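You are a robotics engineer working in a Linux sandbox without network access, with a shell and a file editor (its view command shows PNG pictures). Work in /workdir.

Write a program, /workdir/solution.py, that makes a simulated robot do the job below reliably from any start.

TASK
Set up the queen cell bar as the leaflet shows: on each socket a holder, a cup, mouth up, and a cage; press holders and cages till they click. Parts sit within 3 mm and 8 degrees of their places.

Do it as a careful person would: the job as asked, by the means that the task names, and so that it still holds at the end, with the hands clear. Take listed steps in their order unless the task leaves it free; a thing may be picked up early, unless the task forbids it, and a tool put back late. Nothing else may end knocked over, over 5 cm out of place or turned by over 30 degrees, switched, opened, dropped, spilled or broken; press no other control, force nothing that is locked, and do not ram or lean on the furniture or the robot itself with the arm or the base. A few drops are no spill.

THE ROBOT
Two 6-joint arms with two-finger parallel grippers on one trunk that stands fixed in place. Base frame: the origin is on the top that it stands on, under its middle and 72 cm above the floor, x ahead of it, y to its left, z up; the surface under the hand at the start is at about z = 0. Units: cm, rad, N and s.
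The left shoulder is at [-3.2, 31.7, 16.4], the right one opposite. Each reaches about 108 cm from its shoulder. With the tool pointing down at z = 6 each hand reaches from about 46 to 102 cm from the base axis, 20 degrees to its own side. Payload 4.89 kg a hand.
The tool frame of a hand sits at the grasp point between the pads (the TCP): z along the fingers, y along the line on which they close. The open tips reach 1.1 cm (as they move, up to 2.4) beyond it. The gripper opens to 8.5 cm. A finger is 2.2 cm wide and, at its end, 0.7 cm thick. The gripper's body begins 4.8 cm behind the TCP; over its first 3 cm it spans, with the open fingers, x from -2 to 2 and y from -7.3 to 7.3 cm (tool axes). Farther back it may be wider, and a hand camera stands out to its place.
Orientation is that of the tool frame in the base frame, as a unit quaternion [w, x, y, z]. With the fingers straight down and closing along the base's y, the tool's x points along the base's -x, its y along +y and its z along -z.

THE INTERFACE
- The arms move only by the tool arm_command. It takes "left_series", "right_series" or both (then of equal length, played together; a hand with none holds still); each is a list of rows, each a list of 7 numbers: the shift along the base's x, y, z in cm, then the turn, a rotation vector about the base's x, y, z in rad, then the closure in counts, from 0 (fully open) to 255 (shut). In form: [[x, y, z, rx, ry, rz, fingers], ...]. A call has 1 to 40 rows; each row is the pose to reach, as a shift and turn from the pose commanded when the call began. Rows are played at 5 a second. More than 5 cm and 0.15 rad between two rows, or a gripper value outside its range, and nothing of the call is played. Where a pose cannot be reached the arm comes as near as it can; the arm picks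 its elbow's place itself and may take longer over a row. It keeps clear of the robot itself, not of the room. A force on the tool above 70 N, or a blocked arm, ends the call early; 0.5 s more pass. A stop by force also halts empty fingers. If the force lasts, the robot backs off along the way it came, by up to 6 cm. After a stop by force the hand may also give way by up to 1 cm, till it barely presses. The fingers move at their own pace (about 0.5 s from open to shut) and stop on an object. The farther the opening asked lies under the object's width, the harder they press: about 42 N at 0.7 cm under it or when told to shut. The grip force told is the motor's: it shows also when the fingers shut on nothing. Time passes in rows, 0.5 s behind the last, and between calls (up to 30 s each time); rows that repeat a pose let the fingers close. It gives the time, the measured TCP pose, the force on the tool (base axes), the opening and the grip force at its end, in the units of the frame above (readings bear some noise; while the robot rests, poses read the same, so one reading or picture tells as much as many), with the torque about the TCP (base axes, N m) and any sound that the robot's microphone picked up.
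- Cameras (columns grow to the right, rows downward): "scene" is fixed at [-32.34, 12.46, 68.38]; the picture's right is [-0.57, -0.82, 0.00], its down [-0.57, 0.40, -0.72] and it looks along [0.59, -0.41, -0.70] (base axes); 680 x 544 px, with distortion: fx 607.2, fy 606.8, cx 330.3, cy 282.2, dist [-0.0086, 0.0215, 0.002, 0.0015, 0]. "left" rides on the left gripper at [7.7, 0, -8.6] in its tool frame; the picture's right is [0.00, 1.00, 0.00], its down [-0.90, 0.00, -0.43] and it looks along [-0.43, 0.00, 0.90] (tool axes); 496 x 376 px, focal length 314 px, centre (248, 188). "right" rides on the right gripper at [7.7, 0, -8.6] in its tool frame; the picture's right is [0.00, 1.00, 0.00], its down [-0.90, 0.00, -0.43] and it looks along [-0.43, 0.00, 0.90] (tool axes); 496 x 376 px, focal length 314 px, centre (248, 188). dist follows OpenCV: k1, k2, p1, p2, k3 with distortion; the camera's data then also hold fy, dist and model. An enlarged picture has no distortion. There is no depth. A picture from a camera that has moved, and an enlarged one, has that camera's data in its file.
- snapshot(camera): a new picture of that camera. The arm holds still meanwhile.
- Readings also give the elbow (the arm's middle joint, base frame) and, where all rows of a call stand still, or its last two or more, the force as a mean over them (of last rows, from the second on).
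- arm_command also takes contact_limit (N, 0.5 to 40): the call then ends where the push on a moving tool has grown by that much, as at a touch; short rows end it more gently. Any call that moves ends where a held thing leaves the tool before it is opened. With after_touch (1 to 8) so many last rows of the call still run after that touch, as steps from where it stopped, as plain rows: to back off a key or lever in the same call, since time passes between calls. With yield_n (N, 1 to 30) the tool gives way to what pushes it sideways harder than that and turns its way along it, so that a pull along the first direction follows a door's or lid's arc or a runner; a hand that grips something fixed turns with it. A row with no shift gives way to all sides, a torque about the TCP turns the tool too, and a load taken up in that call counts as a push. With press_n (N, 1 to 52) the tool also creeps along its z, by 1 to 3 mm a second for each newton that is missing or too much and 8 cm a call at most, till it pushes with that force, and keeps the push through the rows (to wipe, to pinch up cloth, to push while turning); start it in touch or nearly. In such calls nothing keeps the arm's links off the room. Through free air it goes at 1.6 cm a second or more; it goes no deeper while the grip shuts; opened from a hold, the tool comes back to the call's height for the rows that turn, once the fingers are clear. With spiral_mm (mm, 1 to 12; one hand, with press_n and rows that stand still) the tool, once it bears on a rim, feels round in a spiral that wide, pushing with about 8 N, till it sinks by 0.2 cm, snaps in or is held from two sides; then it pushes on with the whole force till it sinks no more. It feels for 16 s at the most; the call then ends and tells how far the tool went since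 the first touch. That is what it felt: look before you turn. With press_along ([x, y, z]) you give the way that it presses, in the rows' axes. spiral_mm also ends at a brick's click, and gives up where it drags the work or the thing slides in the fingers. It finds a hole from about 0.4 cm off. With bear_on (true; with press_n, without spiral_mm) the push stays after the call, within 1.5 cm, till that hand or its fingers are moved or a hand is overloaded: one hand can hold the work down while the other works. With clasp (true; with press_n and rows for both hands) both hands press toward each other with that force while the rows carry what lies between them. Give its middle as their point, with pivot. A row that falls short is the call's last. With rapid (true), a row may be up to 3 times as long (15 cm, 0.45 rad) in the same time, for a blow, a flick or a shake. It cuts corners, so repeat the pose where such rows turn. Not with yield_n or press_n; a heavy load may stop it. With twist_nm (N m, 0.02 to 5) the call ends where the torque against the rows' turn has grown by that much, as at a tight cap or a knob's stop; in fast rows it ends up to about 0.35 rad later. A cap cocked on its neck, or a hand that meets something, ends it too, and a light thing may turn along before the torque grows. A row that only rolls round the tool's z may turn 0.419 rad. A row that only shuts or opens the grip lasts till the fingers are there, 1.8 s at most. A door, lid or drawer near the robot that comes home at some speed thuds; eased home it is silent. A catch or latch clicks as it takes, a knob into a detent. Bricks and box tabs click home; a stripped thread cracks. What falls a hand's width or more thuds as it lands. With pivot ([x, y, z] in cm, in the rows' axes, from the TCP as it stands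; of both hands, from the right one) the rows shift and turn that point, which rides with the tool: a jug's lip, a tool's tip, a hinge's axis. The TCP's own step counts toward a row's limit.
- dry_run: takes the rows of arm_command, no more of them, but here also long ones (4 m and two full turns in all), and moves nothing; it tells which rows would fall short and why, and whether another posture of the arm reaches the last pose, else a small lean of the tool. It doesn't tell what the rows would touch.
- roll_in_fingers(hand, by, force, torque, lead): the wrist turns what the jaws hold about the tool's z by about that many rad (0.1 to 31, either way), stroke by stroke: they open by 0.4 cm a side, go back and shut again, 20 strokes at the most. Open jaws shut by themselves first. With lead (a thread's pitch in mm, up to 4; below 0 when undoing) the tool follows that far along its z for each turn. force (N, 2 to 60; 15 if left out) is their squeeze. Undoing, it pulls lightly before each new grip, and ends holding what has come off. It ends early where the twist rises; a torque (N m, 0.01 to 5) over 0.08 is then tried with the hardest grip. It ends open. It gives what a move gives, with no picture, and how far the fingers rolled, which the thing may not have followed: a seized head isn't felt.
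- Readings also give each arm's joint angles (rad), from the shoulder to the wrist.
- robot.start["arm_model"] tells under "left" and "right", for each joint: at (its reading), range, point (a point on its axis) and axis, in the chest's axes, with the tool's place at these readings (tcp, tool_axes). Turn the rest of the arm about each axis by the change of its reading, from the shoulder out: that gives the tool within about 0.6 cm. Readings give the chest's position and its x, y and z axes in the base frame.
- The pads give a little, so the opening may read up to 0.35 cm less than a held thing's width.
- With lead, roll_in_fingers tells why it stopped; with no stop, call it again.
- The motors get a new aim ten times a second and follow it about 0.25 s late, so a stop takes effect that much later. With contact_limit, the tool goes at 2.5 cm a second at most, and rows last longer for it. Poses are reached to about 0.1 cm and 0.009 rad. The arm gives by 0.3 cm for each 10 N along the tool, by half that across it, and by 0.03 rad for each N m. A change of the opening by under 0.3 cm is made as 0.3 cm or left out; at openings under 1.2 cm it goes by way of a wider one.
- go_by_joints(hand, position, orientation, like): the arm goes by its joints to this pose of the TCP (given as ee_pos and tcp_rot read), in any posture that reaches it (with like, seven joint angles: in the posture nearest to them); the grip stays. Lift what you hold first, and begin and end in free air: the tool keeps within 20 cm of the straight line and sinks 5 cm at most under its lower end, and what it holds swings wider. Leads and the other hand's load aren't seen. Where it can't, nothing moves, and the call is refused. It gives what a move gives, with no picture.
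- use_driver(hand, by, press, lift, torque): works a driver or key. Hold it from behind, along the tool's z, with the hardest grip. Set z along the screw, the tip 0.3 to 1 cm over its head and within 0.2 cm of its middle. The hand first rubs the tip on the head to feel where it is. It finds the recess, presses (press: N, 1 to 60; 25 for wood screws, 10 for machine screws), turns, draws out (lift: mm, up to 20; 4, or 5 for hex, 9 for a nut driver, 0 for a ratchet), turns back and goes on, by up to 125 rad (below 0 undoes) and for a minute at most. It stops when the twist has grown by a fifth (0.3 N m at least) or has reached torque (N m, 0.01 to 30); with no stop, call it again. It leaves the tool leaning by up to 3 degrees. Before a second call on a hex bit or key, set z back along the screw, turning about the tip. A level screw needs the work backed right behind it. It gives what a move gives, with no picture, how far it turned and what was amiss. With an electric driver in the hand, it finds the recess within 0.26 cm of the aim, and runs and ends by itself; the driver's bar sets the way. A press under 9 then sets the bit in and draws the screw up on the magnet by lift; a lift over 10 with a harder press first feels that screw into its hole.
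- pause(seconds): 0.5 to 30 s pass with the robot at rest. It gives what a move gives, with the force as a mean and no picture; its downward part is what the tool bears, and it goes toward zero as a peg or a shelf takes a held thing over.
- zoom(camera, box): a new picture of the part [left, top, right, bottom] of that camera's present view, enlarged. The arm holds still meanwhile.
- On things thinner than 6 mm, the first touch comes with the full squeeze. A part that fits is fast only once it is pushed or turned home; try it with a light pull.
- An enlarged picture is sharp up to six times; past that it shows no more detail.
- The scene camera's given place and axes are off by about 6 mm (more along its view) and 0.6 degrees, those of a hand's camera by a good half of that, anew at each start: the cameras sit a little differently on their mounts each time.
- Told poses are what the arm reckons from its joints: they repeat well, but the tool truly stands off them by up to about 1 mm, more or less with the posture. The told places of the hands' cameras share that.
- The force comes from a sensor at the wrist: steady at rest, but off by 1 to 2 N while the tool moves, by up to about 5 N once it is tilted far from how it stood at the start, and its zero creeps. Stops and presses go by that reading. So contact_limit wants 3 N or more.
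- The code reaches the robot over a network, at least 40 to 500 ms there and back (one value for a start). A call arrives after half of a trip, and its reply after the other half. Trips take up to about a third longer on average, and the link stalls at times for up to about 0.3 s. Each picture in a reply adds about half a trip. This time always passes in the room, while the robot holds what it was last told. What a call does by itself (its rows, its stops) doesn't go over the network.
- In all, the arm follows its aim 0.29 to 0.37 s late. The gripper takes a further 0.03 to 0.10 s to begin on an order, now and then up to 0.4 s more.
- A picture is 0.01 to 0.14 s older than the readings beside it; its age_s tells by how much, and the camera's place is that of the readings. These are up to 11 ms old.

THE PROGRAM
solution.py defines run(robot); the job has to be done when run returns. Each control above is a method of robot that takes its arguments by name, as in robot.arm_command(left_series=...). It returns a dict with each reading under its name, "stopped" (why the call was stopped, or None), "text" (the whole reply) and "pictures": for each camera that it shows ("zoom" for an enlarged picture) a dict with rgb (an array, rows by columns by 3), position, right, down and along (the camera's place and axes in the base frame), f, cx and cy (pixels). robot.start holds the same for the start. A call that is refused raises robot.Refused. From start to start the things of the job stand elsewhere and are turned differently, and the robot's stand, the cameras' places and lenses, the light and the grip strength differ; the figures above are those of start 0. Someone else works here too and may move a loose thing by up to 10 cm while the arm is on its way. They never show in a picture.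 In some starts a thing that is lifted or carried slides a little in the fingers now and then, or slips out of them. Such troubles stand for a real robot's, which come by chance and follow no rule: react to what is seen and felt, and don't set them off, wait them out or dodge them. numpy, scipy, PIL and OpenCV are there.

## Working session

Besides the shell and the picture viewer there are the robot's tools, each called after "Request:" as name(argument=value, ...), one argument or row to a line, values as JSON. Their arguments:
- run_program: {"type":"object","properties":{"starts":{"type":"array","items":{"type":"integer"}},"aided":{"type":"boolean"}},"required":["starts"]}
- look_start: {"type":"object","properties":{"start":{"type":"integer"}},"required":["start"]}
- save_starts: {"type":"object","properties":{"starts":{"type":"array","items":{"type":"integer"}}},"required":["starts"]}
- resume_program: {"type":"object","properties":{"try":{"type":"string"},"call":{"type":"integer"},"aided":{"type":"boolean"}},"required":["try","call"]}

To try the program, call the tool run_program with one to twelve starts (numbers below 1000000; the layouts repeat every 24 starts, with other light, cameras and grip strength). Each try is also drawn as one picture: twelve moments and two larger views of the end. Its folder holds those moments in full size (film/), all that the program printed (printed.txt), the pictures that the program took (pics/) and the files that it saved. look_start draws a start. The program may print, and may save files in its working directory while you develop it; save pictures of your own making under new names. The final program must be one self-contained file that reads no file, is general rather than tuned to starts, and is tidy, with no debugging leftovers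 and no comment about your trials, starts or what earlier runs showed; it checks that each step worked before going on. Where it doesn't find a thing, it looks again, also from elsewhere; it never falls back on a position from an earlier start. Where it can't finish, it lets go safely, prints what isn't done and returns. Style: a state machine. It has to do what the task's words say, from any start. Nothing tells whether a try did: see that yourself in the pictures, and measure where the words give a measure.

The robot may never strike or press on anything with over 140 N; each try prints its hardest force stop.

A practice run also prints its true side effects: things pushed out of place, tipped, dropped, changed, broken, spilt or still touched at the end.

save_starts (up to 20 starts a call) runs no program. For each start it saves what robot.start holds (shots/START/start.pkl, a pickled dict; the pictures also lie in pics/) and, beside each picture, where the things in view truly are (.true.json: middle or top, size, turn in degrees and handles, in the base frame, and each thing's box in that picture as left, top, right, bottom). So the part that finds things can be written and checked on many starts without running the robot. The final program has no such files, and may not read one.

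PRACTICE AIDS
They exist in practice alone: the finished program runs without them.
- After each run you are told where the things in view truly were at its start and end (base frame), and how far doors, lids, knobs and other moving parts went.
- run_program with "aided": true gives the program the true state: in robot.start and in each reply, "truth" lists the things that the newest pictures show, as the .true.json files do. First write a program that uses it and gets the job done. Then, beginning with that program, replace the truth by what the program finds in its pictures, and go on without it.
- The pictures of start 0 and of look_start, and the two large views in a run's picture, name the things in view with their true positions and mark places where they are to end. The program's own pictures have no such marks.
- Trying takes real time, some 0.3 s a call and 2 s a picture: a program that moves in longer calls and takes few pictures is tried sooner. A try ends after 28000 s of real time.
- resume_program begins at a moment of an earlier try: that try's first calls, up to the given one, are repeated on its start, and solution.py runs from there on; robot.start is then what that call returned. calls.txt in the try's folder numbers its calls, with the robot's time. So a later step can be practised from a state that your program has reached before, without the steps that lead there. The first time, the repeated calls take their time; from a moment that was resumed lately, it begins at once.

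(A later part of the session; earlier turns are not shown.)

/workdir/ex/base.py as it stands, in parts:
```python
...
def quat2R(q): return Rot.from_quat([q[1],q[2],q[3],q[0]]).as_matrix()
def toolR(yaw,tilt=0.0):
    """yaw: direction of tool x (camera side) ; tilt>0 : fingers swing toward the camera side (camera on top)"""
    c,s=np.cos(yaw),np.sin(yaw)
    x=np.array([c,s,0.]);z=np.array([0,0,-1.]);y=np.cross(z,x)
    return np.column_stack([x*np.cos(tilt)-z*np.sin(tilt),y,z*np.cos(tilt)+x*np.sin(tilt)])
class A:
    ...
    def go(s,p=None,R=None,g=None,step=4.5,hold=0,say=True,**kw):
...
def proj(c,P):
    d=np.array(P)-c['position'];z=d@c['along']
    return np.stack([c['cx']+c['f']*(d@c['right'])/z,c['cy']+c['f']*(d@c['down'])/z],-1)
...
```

View /workdir/v/a.png

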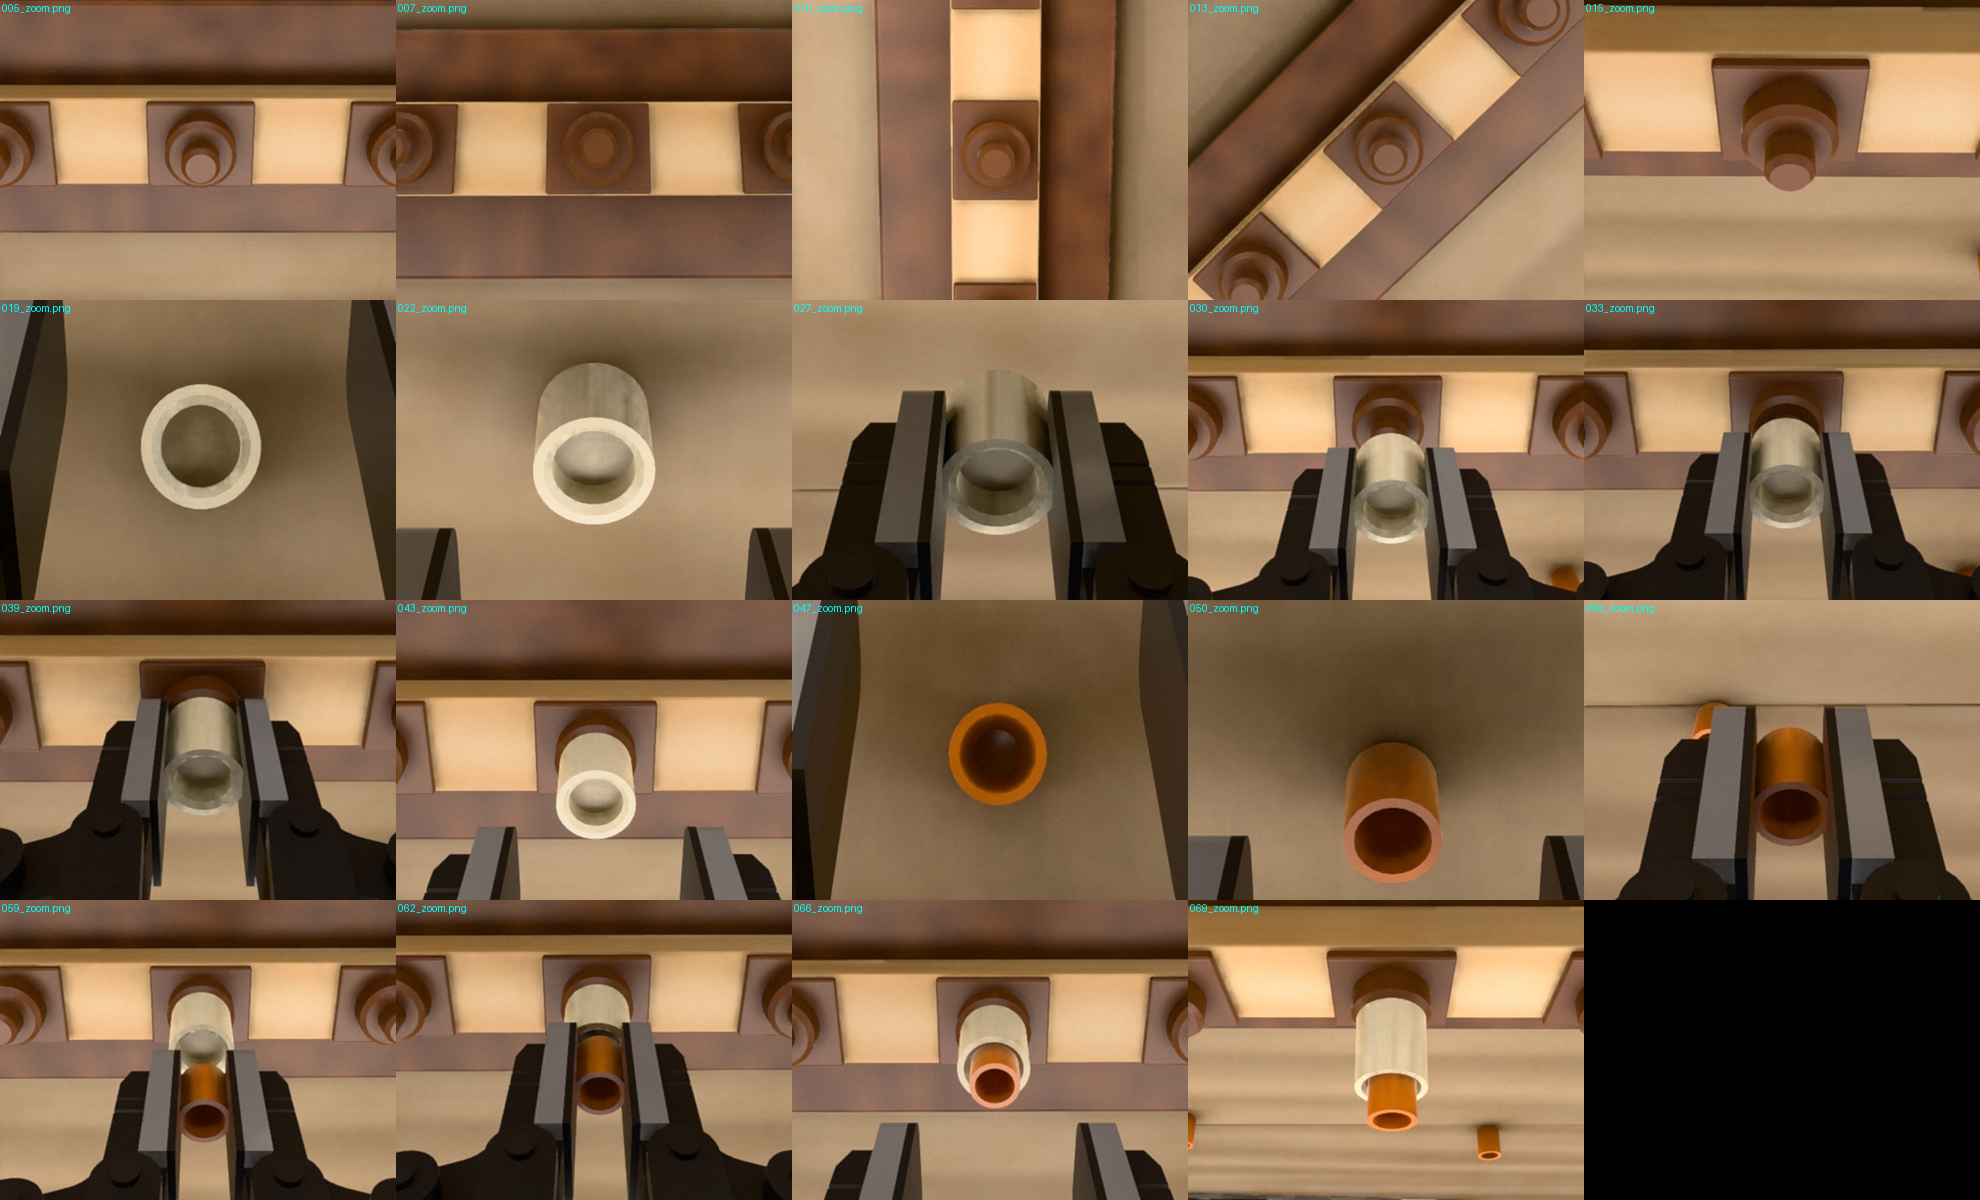

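```bash
cd /workdir; cat > ex/a2.py <<'E'
exec(open('ex/base.py').read())
ims=[]
for s in range(24):
    d=pickle.load(open(f'shots/{s}/start.pkl','rb'))
    for n in('left','right'):
        c=d['pictures'][n];R=quat2R(d[n+'_tcp_rot']);p=np.array(d[n+'_ee_pos'])
        if s<12: print(s,n,R.T@(c['position']-p),R.T@c['along'],R.T@c['right'],c['f'],c['cx'],c['cy'],c.get('dist'),c['rgb'].shape)
        if s<8: ims.append(c['rgb'])
    c=d['pictures']['scene'];print('   ',c['f'],c.get('fy'),c['cx'],c['cy'],c.get('dist'),c.get('model'),d['arm_model']['left']['point'][0],d['arm_model']['right']['point'][0])
cv2.imwrite('v/a.png',np.vstack([np.hstack(ims[i*4:i*4+4]) for i in range(4)])[:,:,::-1])
E
python3 ex/a2.py
```

```text
0 left [ 7.56 -0.07 -8.61] [-0.429  0.001  0.903] [ 0.     1.    -0.001] 314.1 248.0 188.0 None (376, 496, 3)
0 right [ 7.76  0.14 -8.51] [-0.43   0.002  0.903] [ 0.001  1.    -0.002] 314.1 248.0 188.0 None (376, 496, 3)
    607.2 606.8 330.3 282.2 [-0.009  0.021  0.002  0.002  0.   ] radial [6.0, 42.0, 0.0] [6.0, -42.0, 0.0]
1 left [ 7.59 -0.05 -8.6 ] [-0.43  -0.001  0.903] [0.001 1.    0.002] 314.1 248.0 188.0 None (376, 496, 3)
1 right [ 7.754  0.17  -8.485] [-0.429 -0.003  0.903] [0.001 1.    0.003] 314.1 248.0 188.0 None (376, 496, 3)
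    650.2 649.8 330.3 282.2 [-0.009  0.021  0.002  0.002  0.   ] radial [6.0, 42.0, 0.0] [6.0, -42.0, 0.0]
2 left [ 7.59  -0.055 -8.6  ] [-0.43   0.     0.903] [-0.     1.    -0.001] 314.1 248.0 188.0 None (376, 496, 3)
2 right [ 7.74   0.158 -8.489] [-0.43  -0.001  0.903] [0.    1.    0.001] 314.1 248.0 188.0 None (376, 496, 3)
    585.9 585.6 330.3 282.2 [-0.009  0.021  0.002  0.002  0.   ] radial [6.0, 42.0, 0.0] [6.0, -42.0, 0.0]
3 left [ 7.58 -0.08 -8.63] [-0.43   0.001  0.903] [ 0.001  1.    -0.001] 314.1 248.0 188.0 None (376, 496, 3)
3 right [ 7.741  0.119 -8.49 ] [-0.43   0.002  0.903] [ 0.002  1.    -0.001] 314.1 248.0 188.0 None (376, 496, 3)
    716.9 716.5 330.3 282.2 [-0.009  0.021  0.002  0.002  0.   ] radial [6.0, 42.0, 0.0] [6.0, -42.0, 0.0]
4 left [ 7.6  -0.04 -8.62] [-0.43  -0.001  0.903] [-0.001  1.     0.001] 314.1 248.0 188.0 None (376, 496, 3)
4 right [ 7.76  0.14 -8.48] [-0.431 -0.001  0.902] [-0.     1.     0.001] 314.1 248.0 188.0 None (376, 496, 3)
    743.5 743.1 330.3 282.2 [-0.009  0.021  0.002  0.002  0.   ] radial [6.0, 42.0, 0.0] [6.0, -42.0, 0.0]
5 left [ 7.59  -0.065 -8.62 ] [-0.431  0.001  0.902] [0.003 1.    0.   ] 314.1 248.0 188.0 None (376, 496, 3)
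5 right [ 7.76  0.13 -8.49] [-0.431  0.001  0.902] [ 0.002  1.    -0.001] 314.1 248.0 188.0 None (376, 496, 3)
    635.9 635.6 330.3 282.2 [-0.009  0.021  0.002  0.002  0.   ] radial [6.0, 42.0, 0.0] [6.0, -42.0, 0.0]
6 left [ 7.607 -0.057 -8.635] [-0.43   0.001  0.903] [ 0.  1. -0.] 314.1 248.0 188.0 None (376, 496, 3)
6 right [ 7.753  0.157 -8.505] [-0.429 -0.001  0.903] [-0.     1.     0.001] 314.1 248.0 188.0 None (376, 496, 3)
    683.4 683.0 330.3 282.2 [-0.009  0.021  0.002  0.002  0.   ] radial [6.0, 42.0, 0.0] [6.0, -42.0, 0.0]
7 left [ 7.563 -0.05  -8.595] [-0.431  0.002  0.903] [ 0.002  1.    -0.001] 314.1 248.0 188.0 None (376, 496, 3)
7 right [ 7.723  0.167 -8.485] [-0.431  0.001  0.902] [ 0.001  1.    -0.001] 314.1 248.0 188.0 None (376, 496, 3)
    538.6 538.3 330.3 282.2 [-0.009  0.021  0.002  0.002  0.   ] radial [6.0, 42.0, 0.0] [6.0, -42.0, 0.0]
8 left [ 7.523 -0.052 -8.515] [-0.429 -0.     0.903] [0. 1. 0.] 314.1 248.0 188.0 None (376, 496, 3)
8 right [ 7.75  0.12 -8.49] [-0.429  0.     0.903] [0.001 1.    0.   ] 314.1 248.0 188.0 None (376, 496, 3)
    638.9 638.6 330.3 282.2 [-0.009  0.021  0.002  0.002  0.   ] radial [6.0, 42.0, 0.0] [6.0, -42.0, 0.0]
9 left [ 7.6  -0.05 -8.58] [-0.431  0.001  0.902] [ 0.001  1.    -0.   ] 314.1 248.0 188.0 None (376, 496, 3)
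9 right [ 7.75  0.16 -8.51] [-0.43   0.001  0.903] [ 0.001  1.    -0.001] 314.1 248.0 188.0 None (376, 496, 3)
    695.9 695.5 330.3 282.2 [-0.009  0.021  0.002  0.002  0.   ] radial [6.0, 42.0, 0.0] [6.0, -42.0, 0.0]
10 left [ 7.602 -0.061 -8.615] [-0.431 -0.     0.902] [-0.  1.  0.] 314.1 248.0 188.0 None (376, 496, 3)
10 right [ 7.77  0.12 -8.48] [-0.43   0.001  0.903] [ 0.     1.    -0.001] 314.1 248.0 188.0 None (376, 496, 3)
    572.1 571.8 330.3 282.2 [-0.009  0.021  0.002  0.002  0.   ] radial [6.0, 42.0, 0.0] [6.0, -42.0, 0.0]
11 left [ 7.59 -0.06 -8.61] [-0.43   0.001  0.903] [ 0.001  1.    -0.   ] 314.1 248.0 188.0 None (376, 496, 3)
11 right [ 7.76  0.16 -8.5 ] [-0.43   0.001  0.903] [ 0.002  1.    -0.001] 314.1 248.0 188.0 None (376, 496, 3)
    601.2 600.9 330.3 282.2 [-0.009  0.021  0.002  0.002  0.   ] radial [6.0, 42.0, 0.0] [6.0, -42.0, 0.0]
    583.5 583.2 330.3 282.2 [-0.009  0.021  0.002  0.002  0.   ] radial [6.0, 42.0, 0.0] [6.0, -42.0, 0.0]
    578.5 578.2 330.3 282.2 [-0.009  0.021  0.002  0.002  0.   ] radial [6.0, 42.0, 0.0] [6.0, -42.0, 0.0]
    662.2 661.9 330.3 282.2 [-0.009  0.021  0.002  0.002  0.   ] radial [6.0, 42.0, 0.0] [6.0, -42.0, 0.0]
    647.0 646.7 330.3 282.2 [-0.009  0.021  0.002  0.002  0.   ] radial [6.0, 42.0, 0.0] [6.0, -42.0, 0.0]
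    589.2 588.9 330.3 282.2 [-0.009  0.021  0.002  0.002  0.   ] radial [6.0, 42.0, 0.0] [6.0, -42.0, 0.0]
    615.6 615.3 330.3 282.2 [-0.009  0.021  0.002  0.002  0.   ] radial [6.0, 42.0, 0.0] [6.0, -42.0, 0.0]
    743.5 743.1 330.3 282.2 [-0.009  0.021  0.002  0.002  0.   ] radial [6.0, 42.0, 0.0] [6.0, -42.0, 0.0]
    577.0 576.7 330.3 282.2 [-0.009  0.021  0.002  0.002  0.   ] radial [6.0, 42.0, 0.0] [6.0, -42.0, 0.0]
    678.6 678.2 330.3 282.2 [-0.009  0.021  0.002  0.002  0.   ] radial [6.0, 42.0, 0.0] [6.0, -42.0, 0.0]
    656.7 656.4 330.3 282.2 [-0.009  0.021  0.002  0.002  0.   ] radial [6.0, 42.0, 0.0] [6.0, -42.0, 0.0]
    743.5 743.1 330.3 282.2 [-0.009  0.021  0.002  0.002  0.   ] radial [6.0, 42.0, 0.0] [6.0, -42.0, 0.0]
    743.5 743.1 330.3 282.2 [-0.009  0.021  0.002  0.002  0.   ] radial [6.0, 42.0, 0.0] [6.0, -42.0, 0.0]
```

View /workdir/v/a.png

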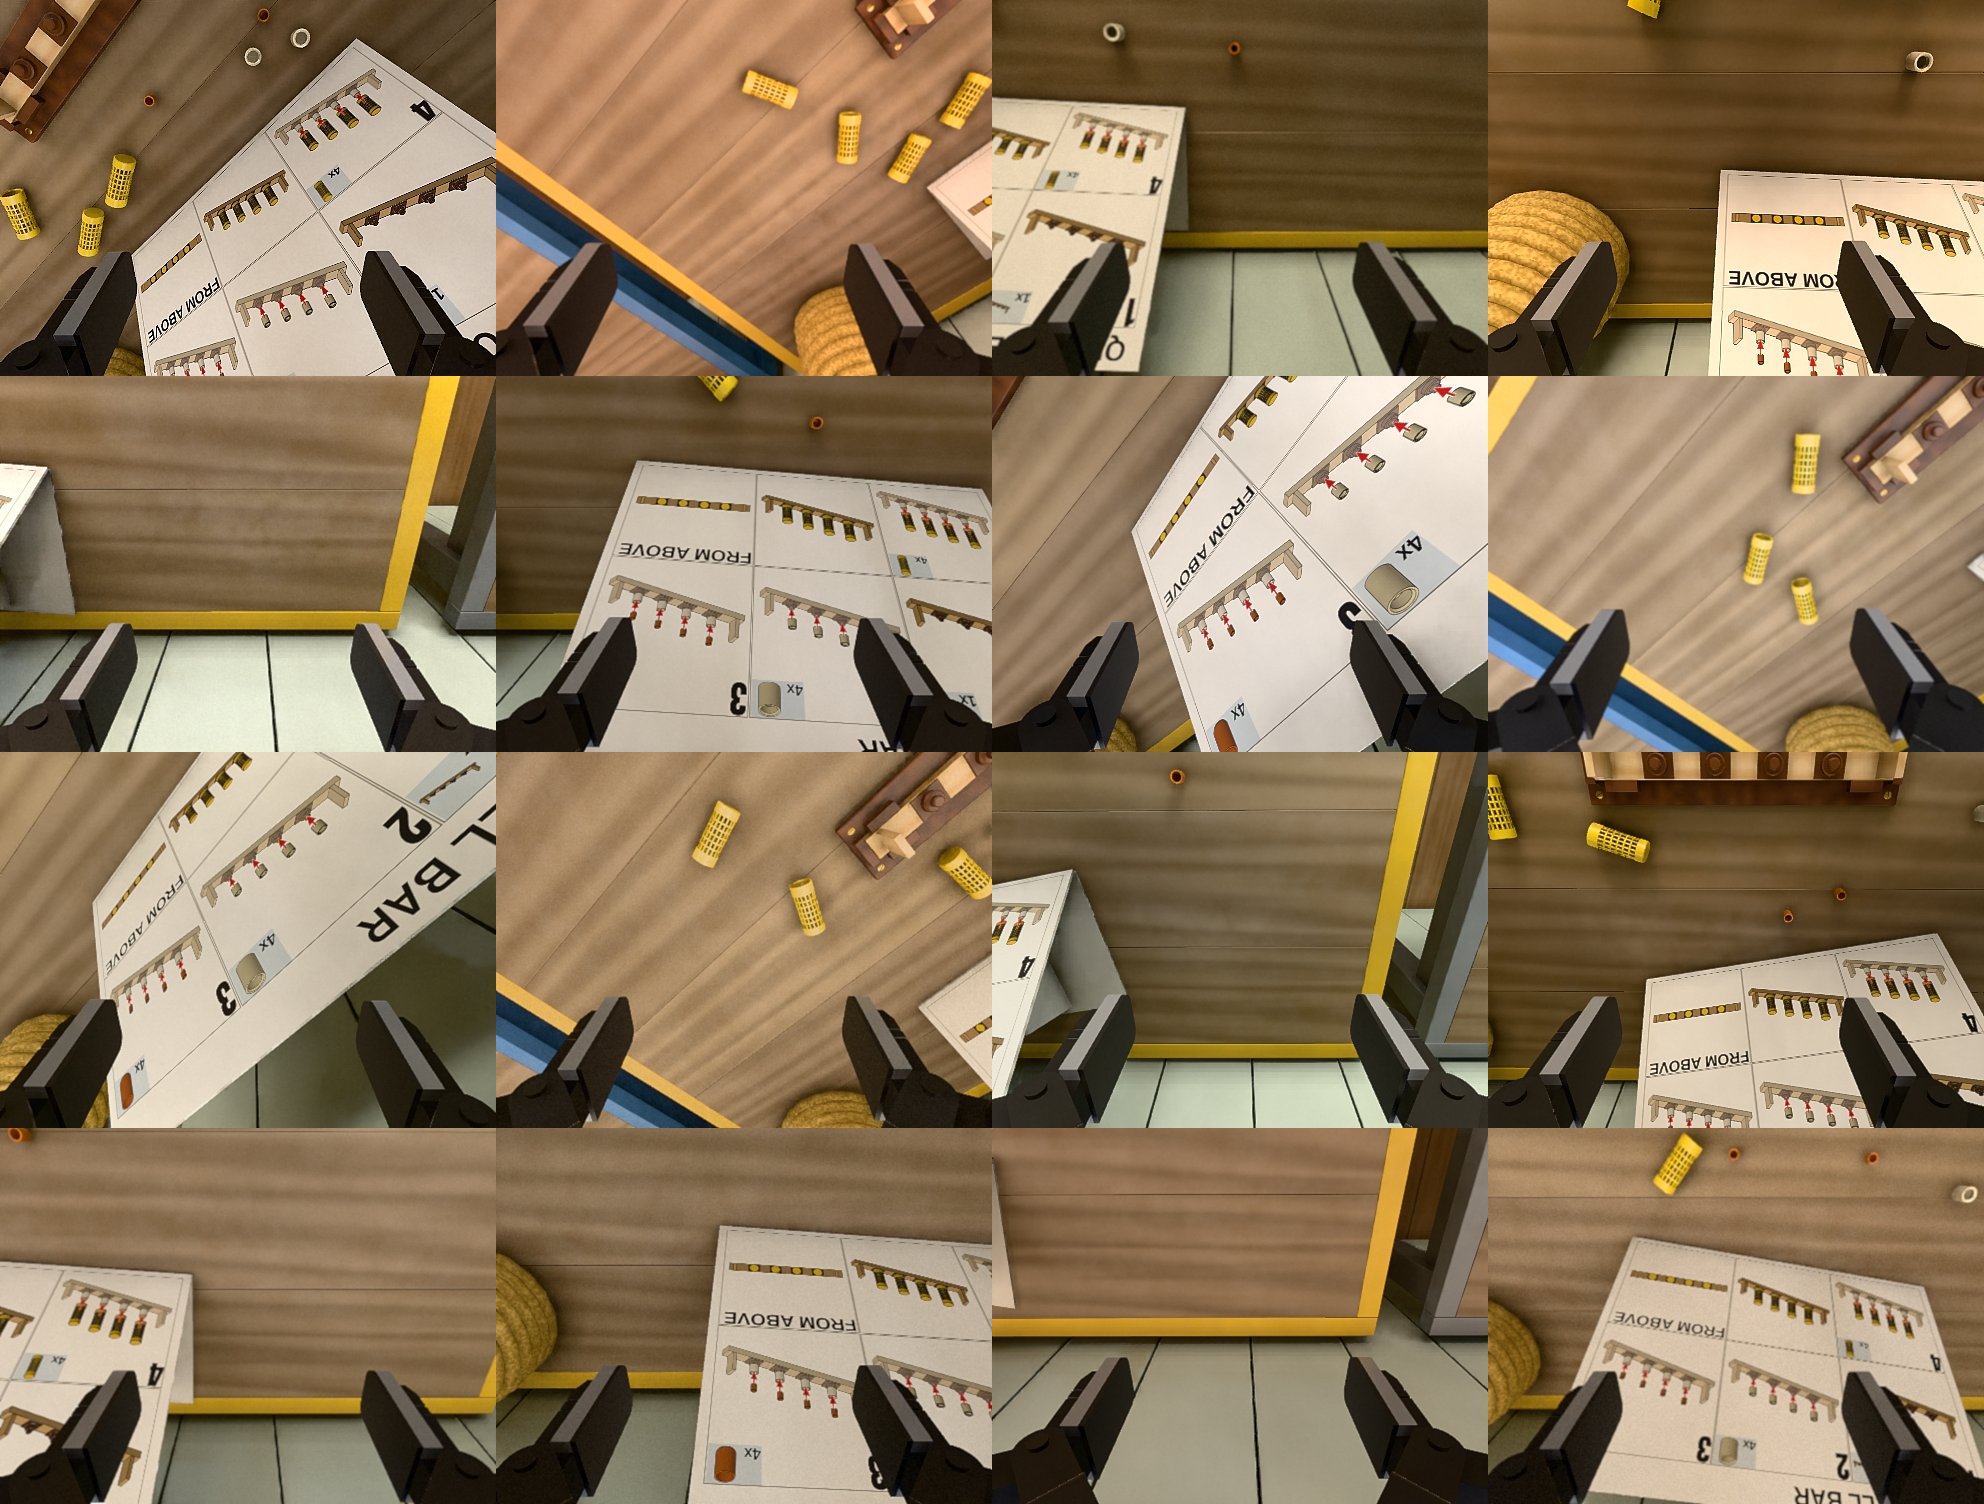

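```bash
cd /workdir; cat > ex/a3.py <<'E'
exec(open('ex/base.py').read())
import json
def cam(s): return pickle.load(open(f'shots/{s}/start.pkl','rb'))['pictures']['scene']
def ray(c,u,v):
    d=c['along']+c['right']*(u-c['cx'])/c['f']+c['down']*(v-c['cy'])/c['f'];return d/np.linalg.norm(d)
def aty(s,u,v):
    c=cam(s);d=ray(c,u,v);return c['position']-d*c['position'][1]/d[1]
for a in [(23,225,346),(23,240,0),(18,342,455),(18,452,0),(3,325,225),(3,308,100),(15,500,446),(15,680,436)]: print(a,aty(*a))
def box(c,h,R=np.eye(3)):
    L=[]
    for ax in range(3):
        for s1 in(-1,1):
            for s2 in(-1,1):
                a=np.roll([-1,s1,s2],ax)*np.array(h);b=np.roll([1,s1,s2],ax)*np.array(h)
                L.append(np.array([c+R@a,c+R@b]))
    return L
def circ(c,r): t=np.linspace(0,2*np.pi,40);return [np.array(c)+r*np.stack([np.cos(t),np.sin(t),0*t],1)]
M=circ([0,0,0],5.3)+circ([0,0,4.3],5.3)+box(np.array([0,0,10.]),[9,2.6,1.0])+circ([-5,0,11],3.6)
for z in (12,25,40,55): M+=circ([0.5-(z-11)*0.22,0,z],1.9)
for z,r in((0,7.5),(2,7.4),(6,6.),(9.5,5.9),(22,5.9)): M+=circ([6,-42,z],r)
ims=[]
for s in (23,18,15,0,3,9):
    c=cam(s);im=c['rgb'].copy()
    t=[t for t in json.load(open(f'shots/{s}/pics/000_scene.true.json'))['things'] if 'leaflet' in t['name']][0]
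    for l in M+box(np.array(t['centre']),np.array(t['size'])/2,Rot.from_euler('z',t['yaw'],degrees=True).as_matrix()):
        cv2.polylines(im,[np.round(proj(c,l)*16).astype(np.int32)],False,(0,255,0),1,cv2.LINE_AA,4)
    ims.append(im)
cv2.imwrite('v/a.png',np.vstack([np.hstack(ims[:3]),np.hstack(ims[3:6])])[:,:,::-1])
E
python3 ex/a3.py
```

```text
(23, 225, 346) [-1.358  0.    11.767]
(23, 240, 0) [-7.058 -0.    42.272]
(18, 342, 455) [-1.503  0.    11.533]
(18, 452, 0) [-10.154   0.     51.458]
(3, 325, 225) [-1.167  0.     9.63 ]
(3, 308, 100) [-5.03   0.    31.113]
(15, 500, 446) [ 1.258  0.    13.89 ]
(15, 680, 436) [-6.121  0.    44.683]
```

View /workdir/v/a.png

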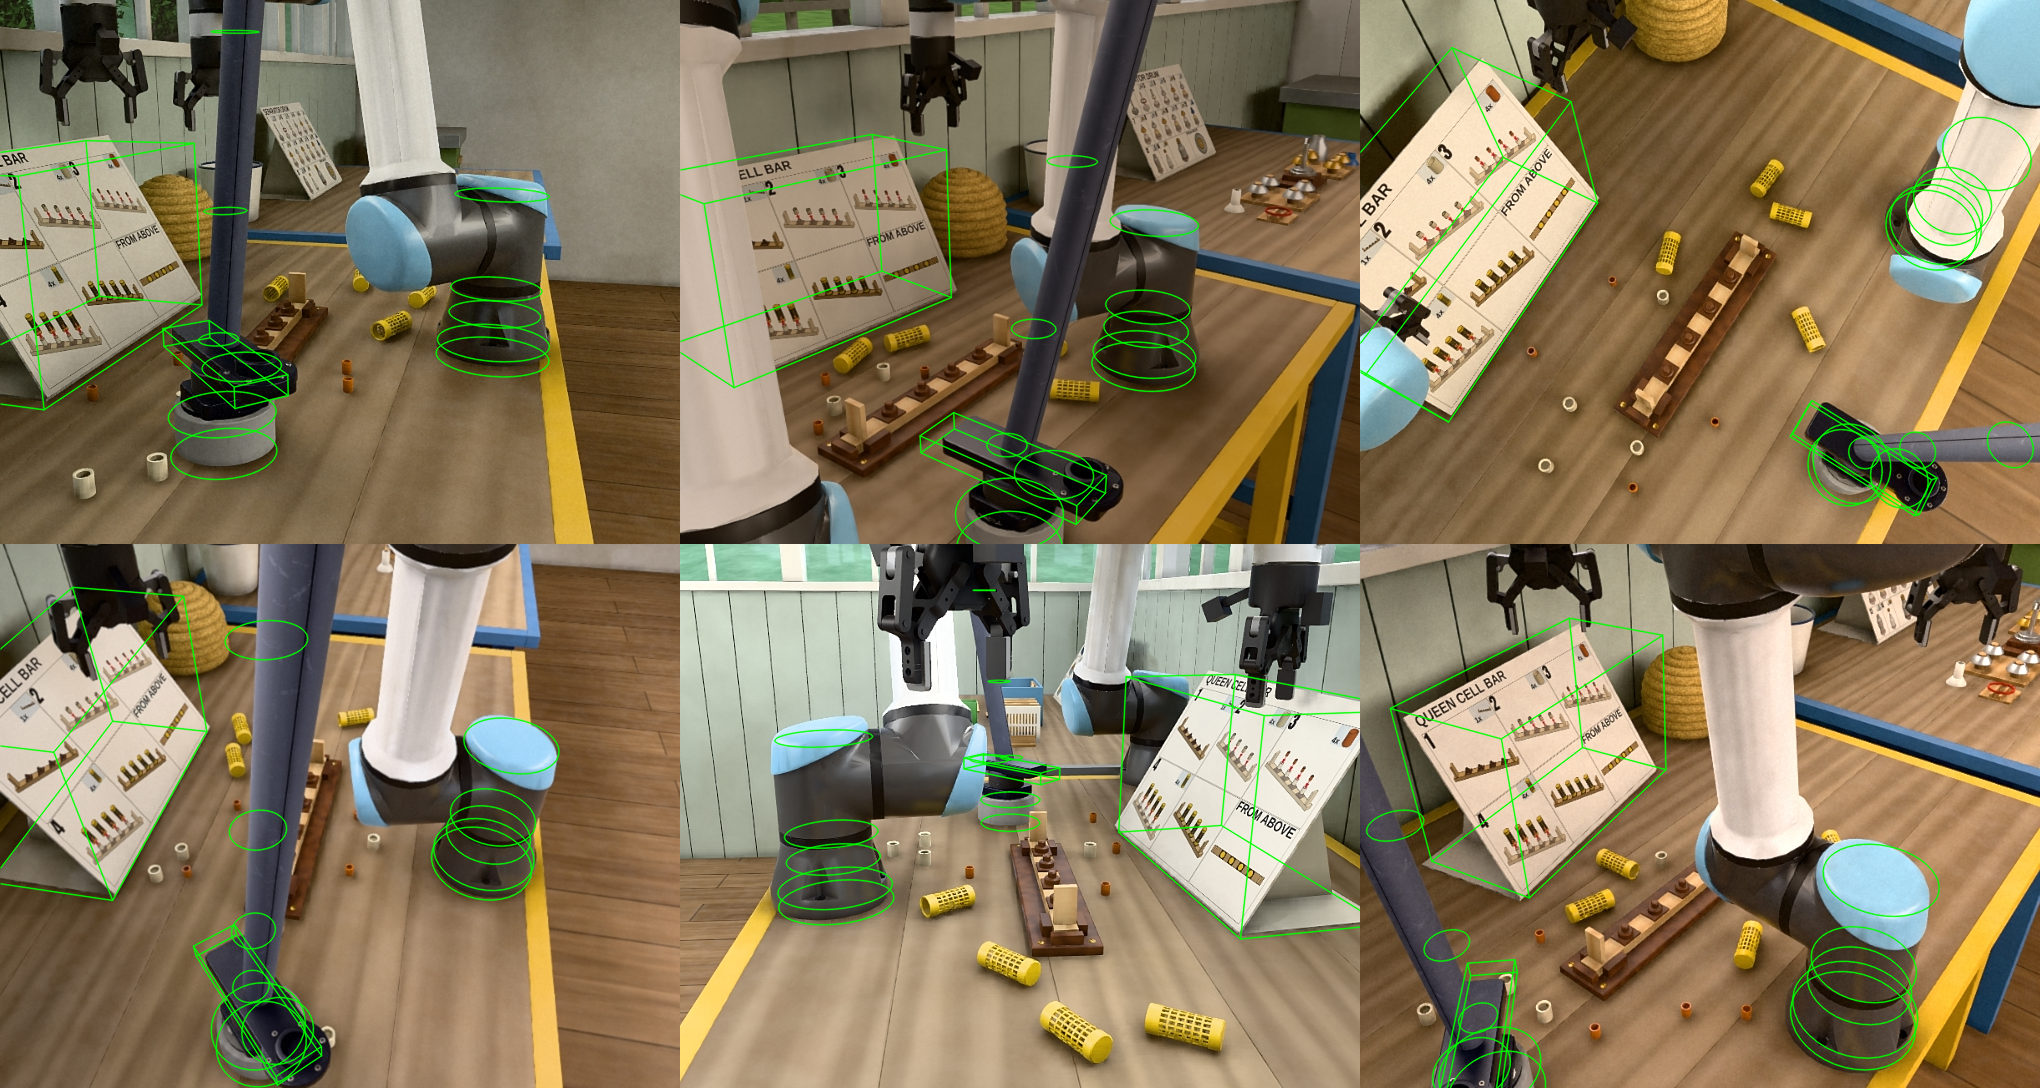

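```bash
cd /workdir; cat > ex/e3.py <<'E'
def run(robot):
    L=A(robot,'left');R=A(robot,'right')
    R.go([40,-60,38],g=170);L.go([35,35,30],g=170)
    def probe(a,tag,poses,g=170):
        rows=[[*map(float,np.array(p)-a.p),*map(float,Rot.from_matrix(Q@a.R.T).as_rotvec()),g] for p,Q in poses]
        try:
            r=robot.dry_run(**{a.n+'_series':rows}); t=r['text']
        except robot.Refused as e: t='REF '+str(e)
        print(a.n,tag,'::',t[:330])
    D=np.radians
    for a,sg in((L,1),(R,-1)):
      for az in (0,45,90,120):
        for rel in (0,90,-90):
            az_=D(az*sg);u=np.array([np.cos(az_),np.sin(az_),0]);Q=toolR(az_+D(rel))
            poses=[(u*20+[0,0,15],Q),(u*16+[0,0,3.2],Q)]+[(u*(16-0.5*k)+[0,0,3.2],Q) for k in range(1,22)]
            probe(a,f'post az{az} rel{rel}: r=17-row/2',poses)
    for az in (0,45,90):
        for rel in (0,90,-90):
            az_=D(az);u=np.array([np.cos(az_),np.sin(az_),0]);Q=toolR(az_+D(rel));b=np.array([6,-42,3.2])
            poses=[(u*40+b,Q)]+[(u*(40-k)+b,Q) for k in range(1,28)]
            probe(R,f'own az{az} rel{rel}: r=41-row',poses)
    for z in (3,10,20,30,40):
        Q=toolR(np.pi);u=np.array([1,0,0.]);b=np.array([6,-42,z])
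        probe(R,f'own z{z}: r=41-row',[(u*40+b,Q)]+[(u*(40-k)+b,Q) for k in range(1,28)])
    R.go([20,-80,38],toolR(np.pi/2));r=R.go([-15,-80,38]);print(r['right_joint angles'])
    for az in (0,45,90):
        for rel in (0,90,-90):
            az_=D(az);u=np.array([np.cos(az_),np.sin(az_),0]);Q=toolR(az_+D(rel));b=np.array([6,-42,3.2])
            poses=[(np.array([30,-20,10]),Q),(u*20+b,Q)]+[(u*(20-.5*k)+b,Q) for k in range(1,24)]
            probe(L,f'other az{az} rel{rel}: r=21-row/2',poses)
E
cat ex/base.py ex/e3.py > solution.py
```

```text
(no output)
```

Request:
run_program(
  starts=[10],
  aided=true,
)

```text
start 10: the program ran to its end; ended at 21 s after 51 calls; force stops 0; side effects: none; picture: runs/006_start10/film.png
truly, at the start (base frame, cm): cell cup middle [32.4, 15.7, 0.8], turned -60.0 degrees; cell cup middle [10.1, 3.4, 0.8], turned -25.0 degrees; cell cup middle [17.6, -1.6, 0.8], turned -145.0 degrees; cell cup middle [15.4, 22.2, 0.8], turned 19.0 degrees; cup holder middle [3.1, 19.0, 1.0], turned 115.0 degrees; cell cage middle [29.7, -17.8, 1.4], turned -75.0 degrees; cup holder middle [25.2, 23.9, 1.0], turned 65.0 degrees; cell cage middle [39.1, -13.4, 1.4], turned 60.0 degrees; cell cage middle [22.8, -34.1, 1.4], turned -164.0 degrees; cup holder middle [30.2, 27.9, 1.0], turned 141.0 degrees; cell cage middle [33.1, -30.4, 1.4], turned -43.0 degrees; cell bar leaflet middle [61.1, -12.3, 13.3], turned -92.0 degrees
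truly, at the end (base frame, cm): cell cup middle [32.4, 15.7, 0.8], turned -60.0 degrees; cell cup middle [10.1, 3.4, 0.8], turned -25.0 degrees; cell cup middle [17.6, -1.6, 0.8], turned -145.0 degrees; cell cup middle [15.4, 22.2, 0.8], turned 19.0 degrees; cup holder middle [3.1, 19.0, 1.0], turned 115.0 degrees; cell cage middle [29.7, -17.8, 1.4], turned -75.0 degrees; cup holder middle [25.2, 23.9, 1.0], turned 65.0 degrees; cell cage middle [39.1, -13.4, 1.4], turned 60.0 degrees; cell cage middle [22.8, -34.1, 1.4], turned -164.0 degrees; cup holder middle [30.2, 27.9, 1.0], turned 141.0 degrees; cell cage middle [33.1, -30.4, 1.4], turned -43.0 degrees
-0.2] [-0.08, 0.03, -0.01] {}
19.2 right cmd [-15. -80.  38.] at [-15.0, -80.0, 38.03] dR [-0.    -0.003  0.   ] g 170 w 2.89 0.1 F [0.2, 0.2, 0.2] [-0.02, 0.03, -0.01] {}
[-2.389, -0.182, 0.0, 1.649, 1.466, 1.569, -0.819]
left other az0 rel0: r=21-row/2 :: left hand would fall short: row 7, 8, 9, 10, 11, 12, 13, 14, 15, 16, 17, 18, 19, 20, 21, 22, 23, 24, 25 (row 7: the arm would meet the other arm; short by 0.3 cm and 0.0 rad; no clear posture reaches the last pose from here)
left other az0 rel90: r=21-row/2 :: left hand would fall short: row 7, 8, 9, 10, 11, 12, 13, 14, 15, 16, 17, 18, 19, 20, 21, 22, 23, 24, 25 (row 7: the arm would meet the other arm; short by 0.4 cm and 0.0 rad; no clear posture reaches the last pose from here)
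left other az0 rel-90: r=21-row/2 :: left hand would fall short: row 7, 8, 9, 10, 11, 12, 13, 14, 15, 16, 17, 18, 19, 20, 21, 22, 23, 24, 25 (row 7: the arm would meet the other arm; short by 0.8 cm and 0.0 rad; no clear posture reaches the last pose from here)
left other az45 rel0: r=21-row/2 :: left hand would fall short: row 16, 17, 18, 19, 20, 21, 22, 23, 24, 25 (row 16: the arm would meet the other arm; short by 0.4 cm and 0.0 rad; no clear posture reaches the last pose from here)
left other az45 rel90: r=21-row/2 :: left hand would fall short: row 12, 13, 14, 15, 16, 17, 18, 19, 20, 21, 22, 23, 24, 25 (row 12: the arm would meet the robot's body; short by 0.7 cm and 0.0 rad; no clear posture reaches the last pose from here)
left other az45 rel-90: r=21-row/2 :: left hand would fall short: row 1, 2, 3, 4, 5, 6, 7, 8, 9, 10, 11, 12, 13, 14, 15, 16, 17, 18, 19, 20, 21, 22, 23, 24, 25 (row 1: joint 6 at its end (1 is at the shoulder); short by 5.8 cm and 0.227 rad; no clear posture reaches the last pose from here)
left other az90 rel0: r=21-row/2 :: left hand would fall short: row 17, 18, 19, 20, 21, 22, 23, 24, 25 (row 17: the arm would meet the other arm; short by 0.6 cm and 0.0 rad; no clear posture reaches the last pose from here)
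left other az90 rel90: r=21-row/2 :: left hand would fall short: row 12, 13, 14, 15, 16, 17, 18, 19, 20, 21, 22, 23, 24, 25 (row 12: the arm would meet the robot's body; short by 0.4 cm and 0.0 rad; no clear posture reaches the last pose from here)
left other az90 rel-90: r=21-row/2 :: left hand would fall short: row 12, 13, 14, 15, 16, 17, 18, 19, 20, 21, 22, 23, 24, 25 (row 12: the arm would meet the robot's body; short by 0.4 cm and 0.0 rad; no clear posture reaches the last pose from here)
```

```bash
cd /workdir; cut -c1-300 runs/006_start10/printed.txt | sed -e 's/ hand would fall short//' -e 's/(1 is at the shoulder)//' -e 's/no clear posture reaches the last pose from here/NCP/' | head -42
```

```text
3.2 right cmd [ 40. -60.  38.] at [39.91, -59.97, 37.98] dR [ 0.004 -0.002  0.   ] g 170 w 2.89 0.0 F [-0.5, 0.5, -0.4] [-0.07, -0.06, 0.01] {}
5.0 left cmd [35. 35. 30.] at [34.94, 35.0, 29.96] dR [-0.002 -0.004 -0.   ] g 170 w 2.86 0.1 F [0.2, -0.8, 0.4] [0.12, 0.04, -0.01] {}
left post az0 rel0: r=17-row/2 :: left: row 21, 22, 23 (row 21: the arm would meet the robot's body; short by 0.4 cm and 0.0 rad; NCP)
left post az0 rel90: r=17-row/2 :: left: row 16, 17, 18, 19, 20, 21, 22, 23 (row 16: the arm would meet the robot's body; short by 0.4 cm and 0.0 rad; NCP)
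left post az0 rel-90: r=17-row/2 :: left: row 16, 17, 18, 19, 20, 21, 22, 23 (row 16: the arm would meet the robot's body; short by 0.5 cm and 0.0 rad; NCP)
left post az45 rel0: r=17-row/2 :: left: row 21, 22, 23 (row 21: the arm would meet the robot's body; short by 0.5 cm and 0.0 rad; NCP)
left post az45 rel90: r=17-row/2 :: left: row 16, 17, 18, 19, 20, 21, 22, 23 (row 16: the arm would meet the robot's body; short by 0.6 cm and 0.0 rad; NCP)
left post az45 rel-90: r=17-row/2 :: left: row 1, 2, 3, 4, 5, 6, 7, 8, 9, 10, 11, 12, 13, 14, 15, 16, 17, 18, 19, 20, 21, 22, 23 (row 1: joint 6 at its end ; short by 1.0 cm and 0.07 rad; NCP)
left post az90 rel0: r=17-row/2 :: left: row 20, 21, 22, 23 (row 20: the arm would meet the robot's body; short by 0.3 cm and 0.0 rad; NCP)
left post az90 rel90: r=17-row/2 :: left: row 16, 17, 18, 19, 20, 21, 22, 23 (row 16: the arm would meet the robot's body; short by 0.4 cm and 0.0 rad; NCP)
left post az90 rel-90: r=17-row/2 :: left: row 16, 17, 18, 19, 20, 21, 22, 23 (row 16: the arm would meet the robot's body; short by 0.5 cm and 0.0 rad; NCP)
left post az120 rel0: r=17-row/2 :: left: row 19, 20, 21, 22, 23 (row 19: the arm would meet the robot's body; short by 0.5 cm and 0.0 rad; NCP)
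left post az120 rel90: r=17-row/2 :: left: row 16, 17, 18, 19, 20, 21, 22, 23 (row 16: the arm would meet the robot's body; short by 0.5 cm and 0.0 rad; NCP)
left post az120 rel-90: r=17-row/2 :: left: row 16, 17, 18, 19, 20, 21, 22, 23 (row 16: the arm would meet the robot's body; short by 0.6 cm and 0.0 rad; NCP)
right post az0 rel0: r=17-row/2 :: right: row 21, 22, 23 (row 21: the arm would meet the robot's body; short by 0.4 cm and 0.0 rad; NCP)
right post az0 rel90: r=17-row/2 :: right: row 16, 17, 18, 19, 20, 21, 22, 23 (row 16: the arm would meet the robot's body; short by 0.5 cm and 0.0 rad; NCP)
right post az0 rel-90: r=17-row/2 :: right: row 16, 17, 18, 19, 20, 21, 22, 23 (row 16: the arm would meet the robot's body; short by 0.5 cm and 0.0 rad; NCP)
right post az45 rel0: r=17-row/2 :: right: row 21, 22, 23 (row 21: the arm would meet the robot's body; short by 0.5 cm and 0.0 rad; NCP)
right post az45 rel90: r=17-row/2 :: right: row 1, 2, 3, 4, 5, 6, 7, 8, 9, 10, 11, 12, 13, 14, 15, 16, 17, 18, 19, 20, 21, 22, 23 (row 1: joint 6 at its end ; short by 1.3 cm and 0.052 rad; NCP)
right post az45 rel-90: r=17-row/2 :: right: row 16, 17, 18, 19, 20, 21, 22, 23 (row 16: the arm would meet the robot's body; short by 0.6 cm and 0.0 rad; NCP)
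right post az90 rel0: r=17-row/2 :: right: row 1, 2, 3, 4, 5, 6, 7, 8, 9, 10, 11, 12, 13, 14, 15, 16, 17, 18, 19, 20, 21, 22, 23 (row 1: the arm would meet the robot's body; short by 37.9 cm and 0.96 rad; NCP)
right post az90 rel90: r=17-row/2 :: right: row 1, 2, 3, 4, 5, 6, 7, 8, 9, 10, 11, 12, 13, 14, 15, 16, 17, 18, 19, 20, 21, 22, 23 (row 1: the arm would meet the robot's body; short by 37.8 cm and 1.955 rad; NCP)
right post az90 rel-90: r=17-row/2 :: right: row 1, 2, 3, 4, 5, 6, 7, 8, 9, 10, 11, 12, 13, 14, 15, 16, 17, 18, 19, 20, 21, 22, 23 (row 1: the arm would meet the robot's body; short by 37.9 cm and 0.0 rad; NCP)
right post az120 rel0: r=17-row/2 :: right: row 1, 2, 3, 4, 5, 6, 7, 8, 9, 10, 11, 12, 13, 14, 15, 16, 17, 18, 19, 20, 21, 22, 23 (row 1: the arm would meet the robot's body; short by 45.7 cm and 0.698 rad; NCP)
right post az120 rel90: r=17-row/2 :: right: row 1, 2, 3, 4, 5, 6, 7, 8, 9, 10, 11, 12, 13, 14, 15, 16, 17, 18, 19, 20, 21, 22, 23 (row 1: the arm would meet the robot's body; short by 45.7 cm and 1.728 rad; NCP)
right post az120 rel-90: r=17-row/2 :: right: row 1, 2, 3, 4, 5, 6, 7, 8, 9, 10, 11, 12, 13, 14, 15, 16, 17, 18, 19, 20, 21, 22, 23 (row 1: the arm would meet the robot's body; short by 45.7 cm and 0.332 rad; NCP)
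right own az0 rel0: r=41-row :: right: row 1, 2, 3, 4, 5, 6, 7, 8, 9, 10, 11, 12, 13, 14, 15, 16, 17, 18, 19, 20, 21, 22, 23, 24, 25, 26, 27, 28 (row 1: joint 6 at its end ; short by 6.2 cm and 0.506 rad; NCP; i
right own az0 rel90: r=41-row :: right: row 17, 18, 19, 20, 21, 22, 23, 24, 25, 26, 27, 28 (row 17: the arm would meet the robot's body; short by 0.6 cm and 0.0 rad; NCP)
right own az0 rel-90: r=41-row :: right: row 17, 18, 19, 20, 21, 22, 23, 24, 25, 26, 27, 28 (row 17: the arm would meet the robot's body; short by 0.6 cm and 0.0 rad; NCP)
right own az45 rel0: r=41-row :: right: row 17, 18, 19, 20, 21, 22, 23, 24, 25, 26, 27, 28 (row 17: the arm would meet the robot's body; short by 0.6 cm and 0.0 rad; NCP; it does with the tool turned by [-0.367, -0.367, 0.0] rad abou
right own az45 rel90: r=41-row :: right: row 17, 18, 19, 20, 21, 22, 23, 24, 25, 26, 27, 28 (row 17: the arm would meet the robot's body; short by 0.6 cm and 0.0 rad; NCP)
right own az45 rel-90: r=41-row :: right: row 17, 18, 19, 20, 21, 22, 23, 24, 25, 26, 27, 28 (row 17: the arm would meet the robot's body; short by 0.6 cm and 0.0 rad; NCP)
right own az90 rel0: r=41-row :: right: row 1, 2, 3, 4, 17, 18, 19, 20, 21, 22, 23, 24, 25, 26, 27, 28 (row 1: the arm would meet the robot's body; short by 2.5 cm and 0.052 rad; NCP; it does with the tool turned by [0.0, -0.524, 0.0
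right own az90 rel90: r=41-row :: right: row 1, 2, 3, 4, 17, 18, 19, 20, 21, 22, 23, 24, 25, 26, 27, 28 (row 1: the arm would meet the robot's body; short by 1.6 cm and 0.0 rad; NCP; it does with the tool turned by [-0.524, 0.0, 0.0]
right own az90 rel-90: r=41-row :: right: row 1, 2, 3, 4, 17, 18, 19, 20, 21, 22, 23, 24, 25, 26, 27, 28 (row 1: the arm would meet the robot's body; short by 1.1 cm and 0.052 rad; NCP; it does with the tool turned by [-0.524, 0.0, 0
right own z3: r=41-row :: right: row 17, 18, 19, 20, 21, 22, 23, 24, 25, 26, 27, 28 (row 17: the arm would meet the robot's body; short by 0.9 cm and 0.0 rad; NCP; it does with the tool turned by [0.0, 0.524, 0.0] rad about the base 
right own z10: r=41-row :: right: row 22, 23, 24, 25, 26, 27, 28 (row 22: the arm would meet the robot's body; short by 1.0 cm and 0.0 rad; NCP; it does with the tool turned by [0.0, 0.524, 0.0] rad about the base axes)
right own z20: r=41-row :: right: row 21, 22, 23, 24, 25, 26, 27, 28 (row 21: the arm would meet the robot's body; short by 0.4 cm and 0.0 rad; NCP; it does with the tool turned by [-0.192, 0.192, 0.0] rad about the base axes)
right own z30: r=41-row :: right: row 22, 23, 24, 25, 26, 27, 28 (row 22: the arm would meet the robot's body; short by 0.5 cm and 0.0 rad; NCP; it does with the tool turned by [-0.192, 0.192, 0.0] rad about the base axes)
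right own z40: r=41-row :: right: row 27, 28 (row 27: the arm would meet the robot's body; short by 0.9 cm and 0.0 rad; NCP; it does with the tool turned by [-0.192, 0.192, 0.0] rad about the base axes)
16.7 right cmd [ 20. -80.  38.] at [19.98, -79.99, 37.99] dR [ 0.001 -0.004 -0.003] g 170 w 2.89 0.0 F [0.1, 0.6, -0.2] [-0.08, 0.03, -0.01] {}
19.2 right cmd [-15. -80.  38.] at [-15.0, -80.0, 38.03] dR [-0.    -0.003  0.   ] g 170 w 2.89 0.1 F [0.2, 0.2, 0.2] [-0.02, 0.03, -0.01] {}
```

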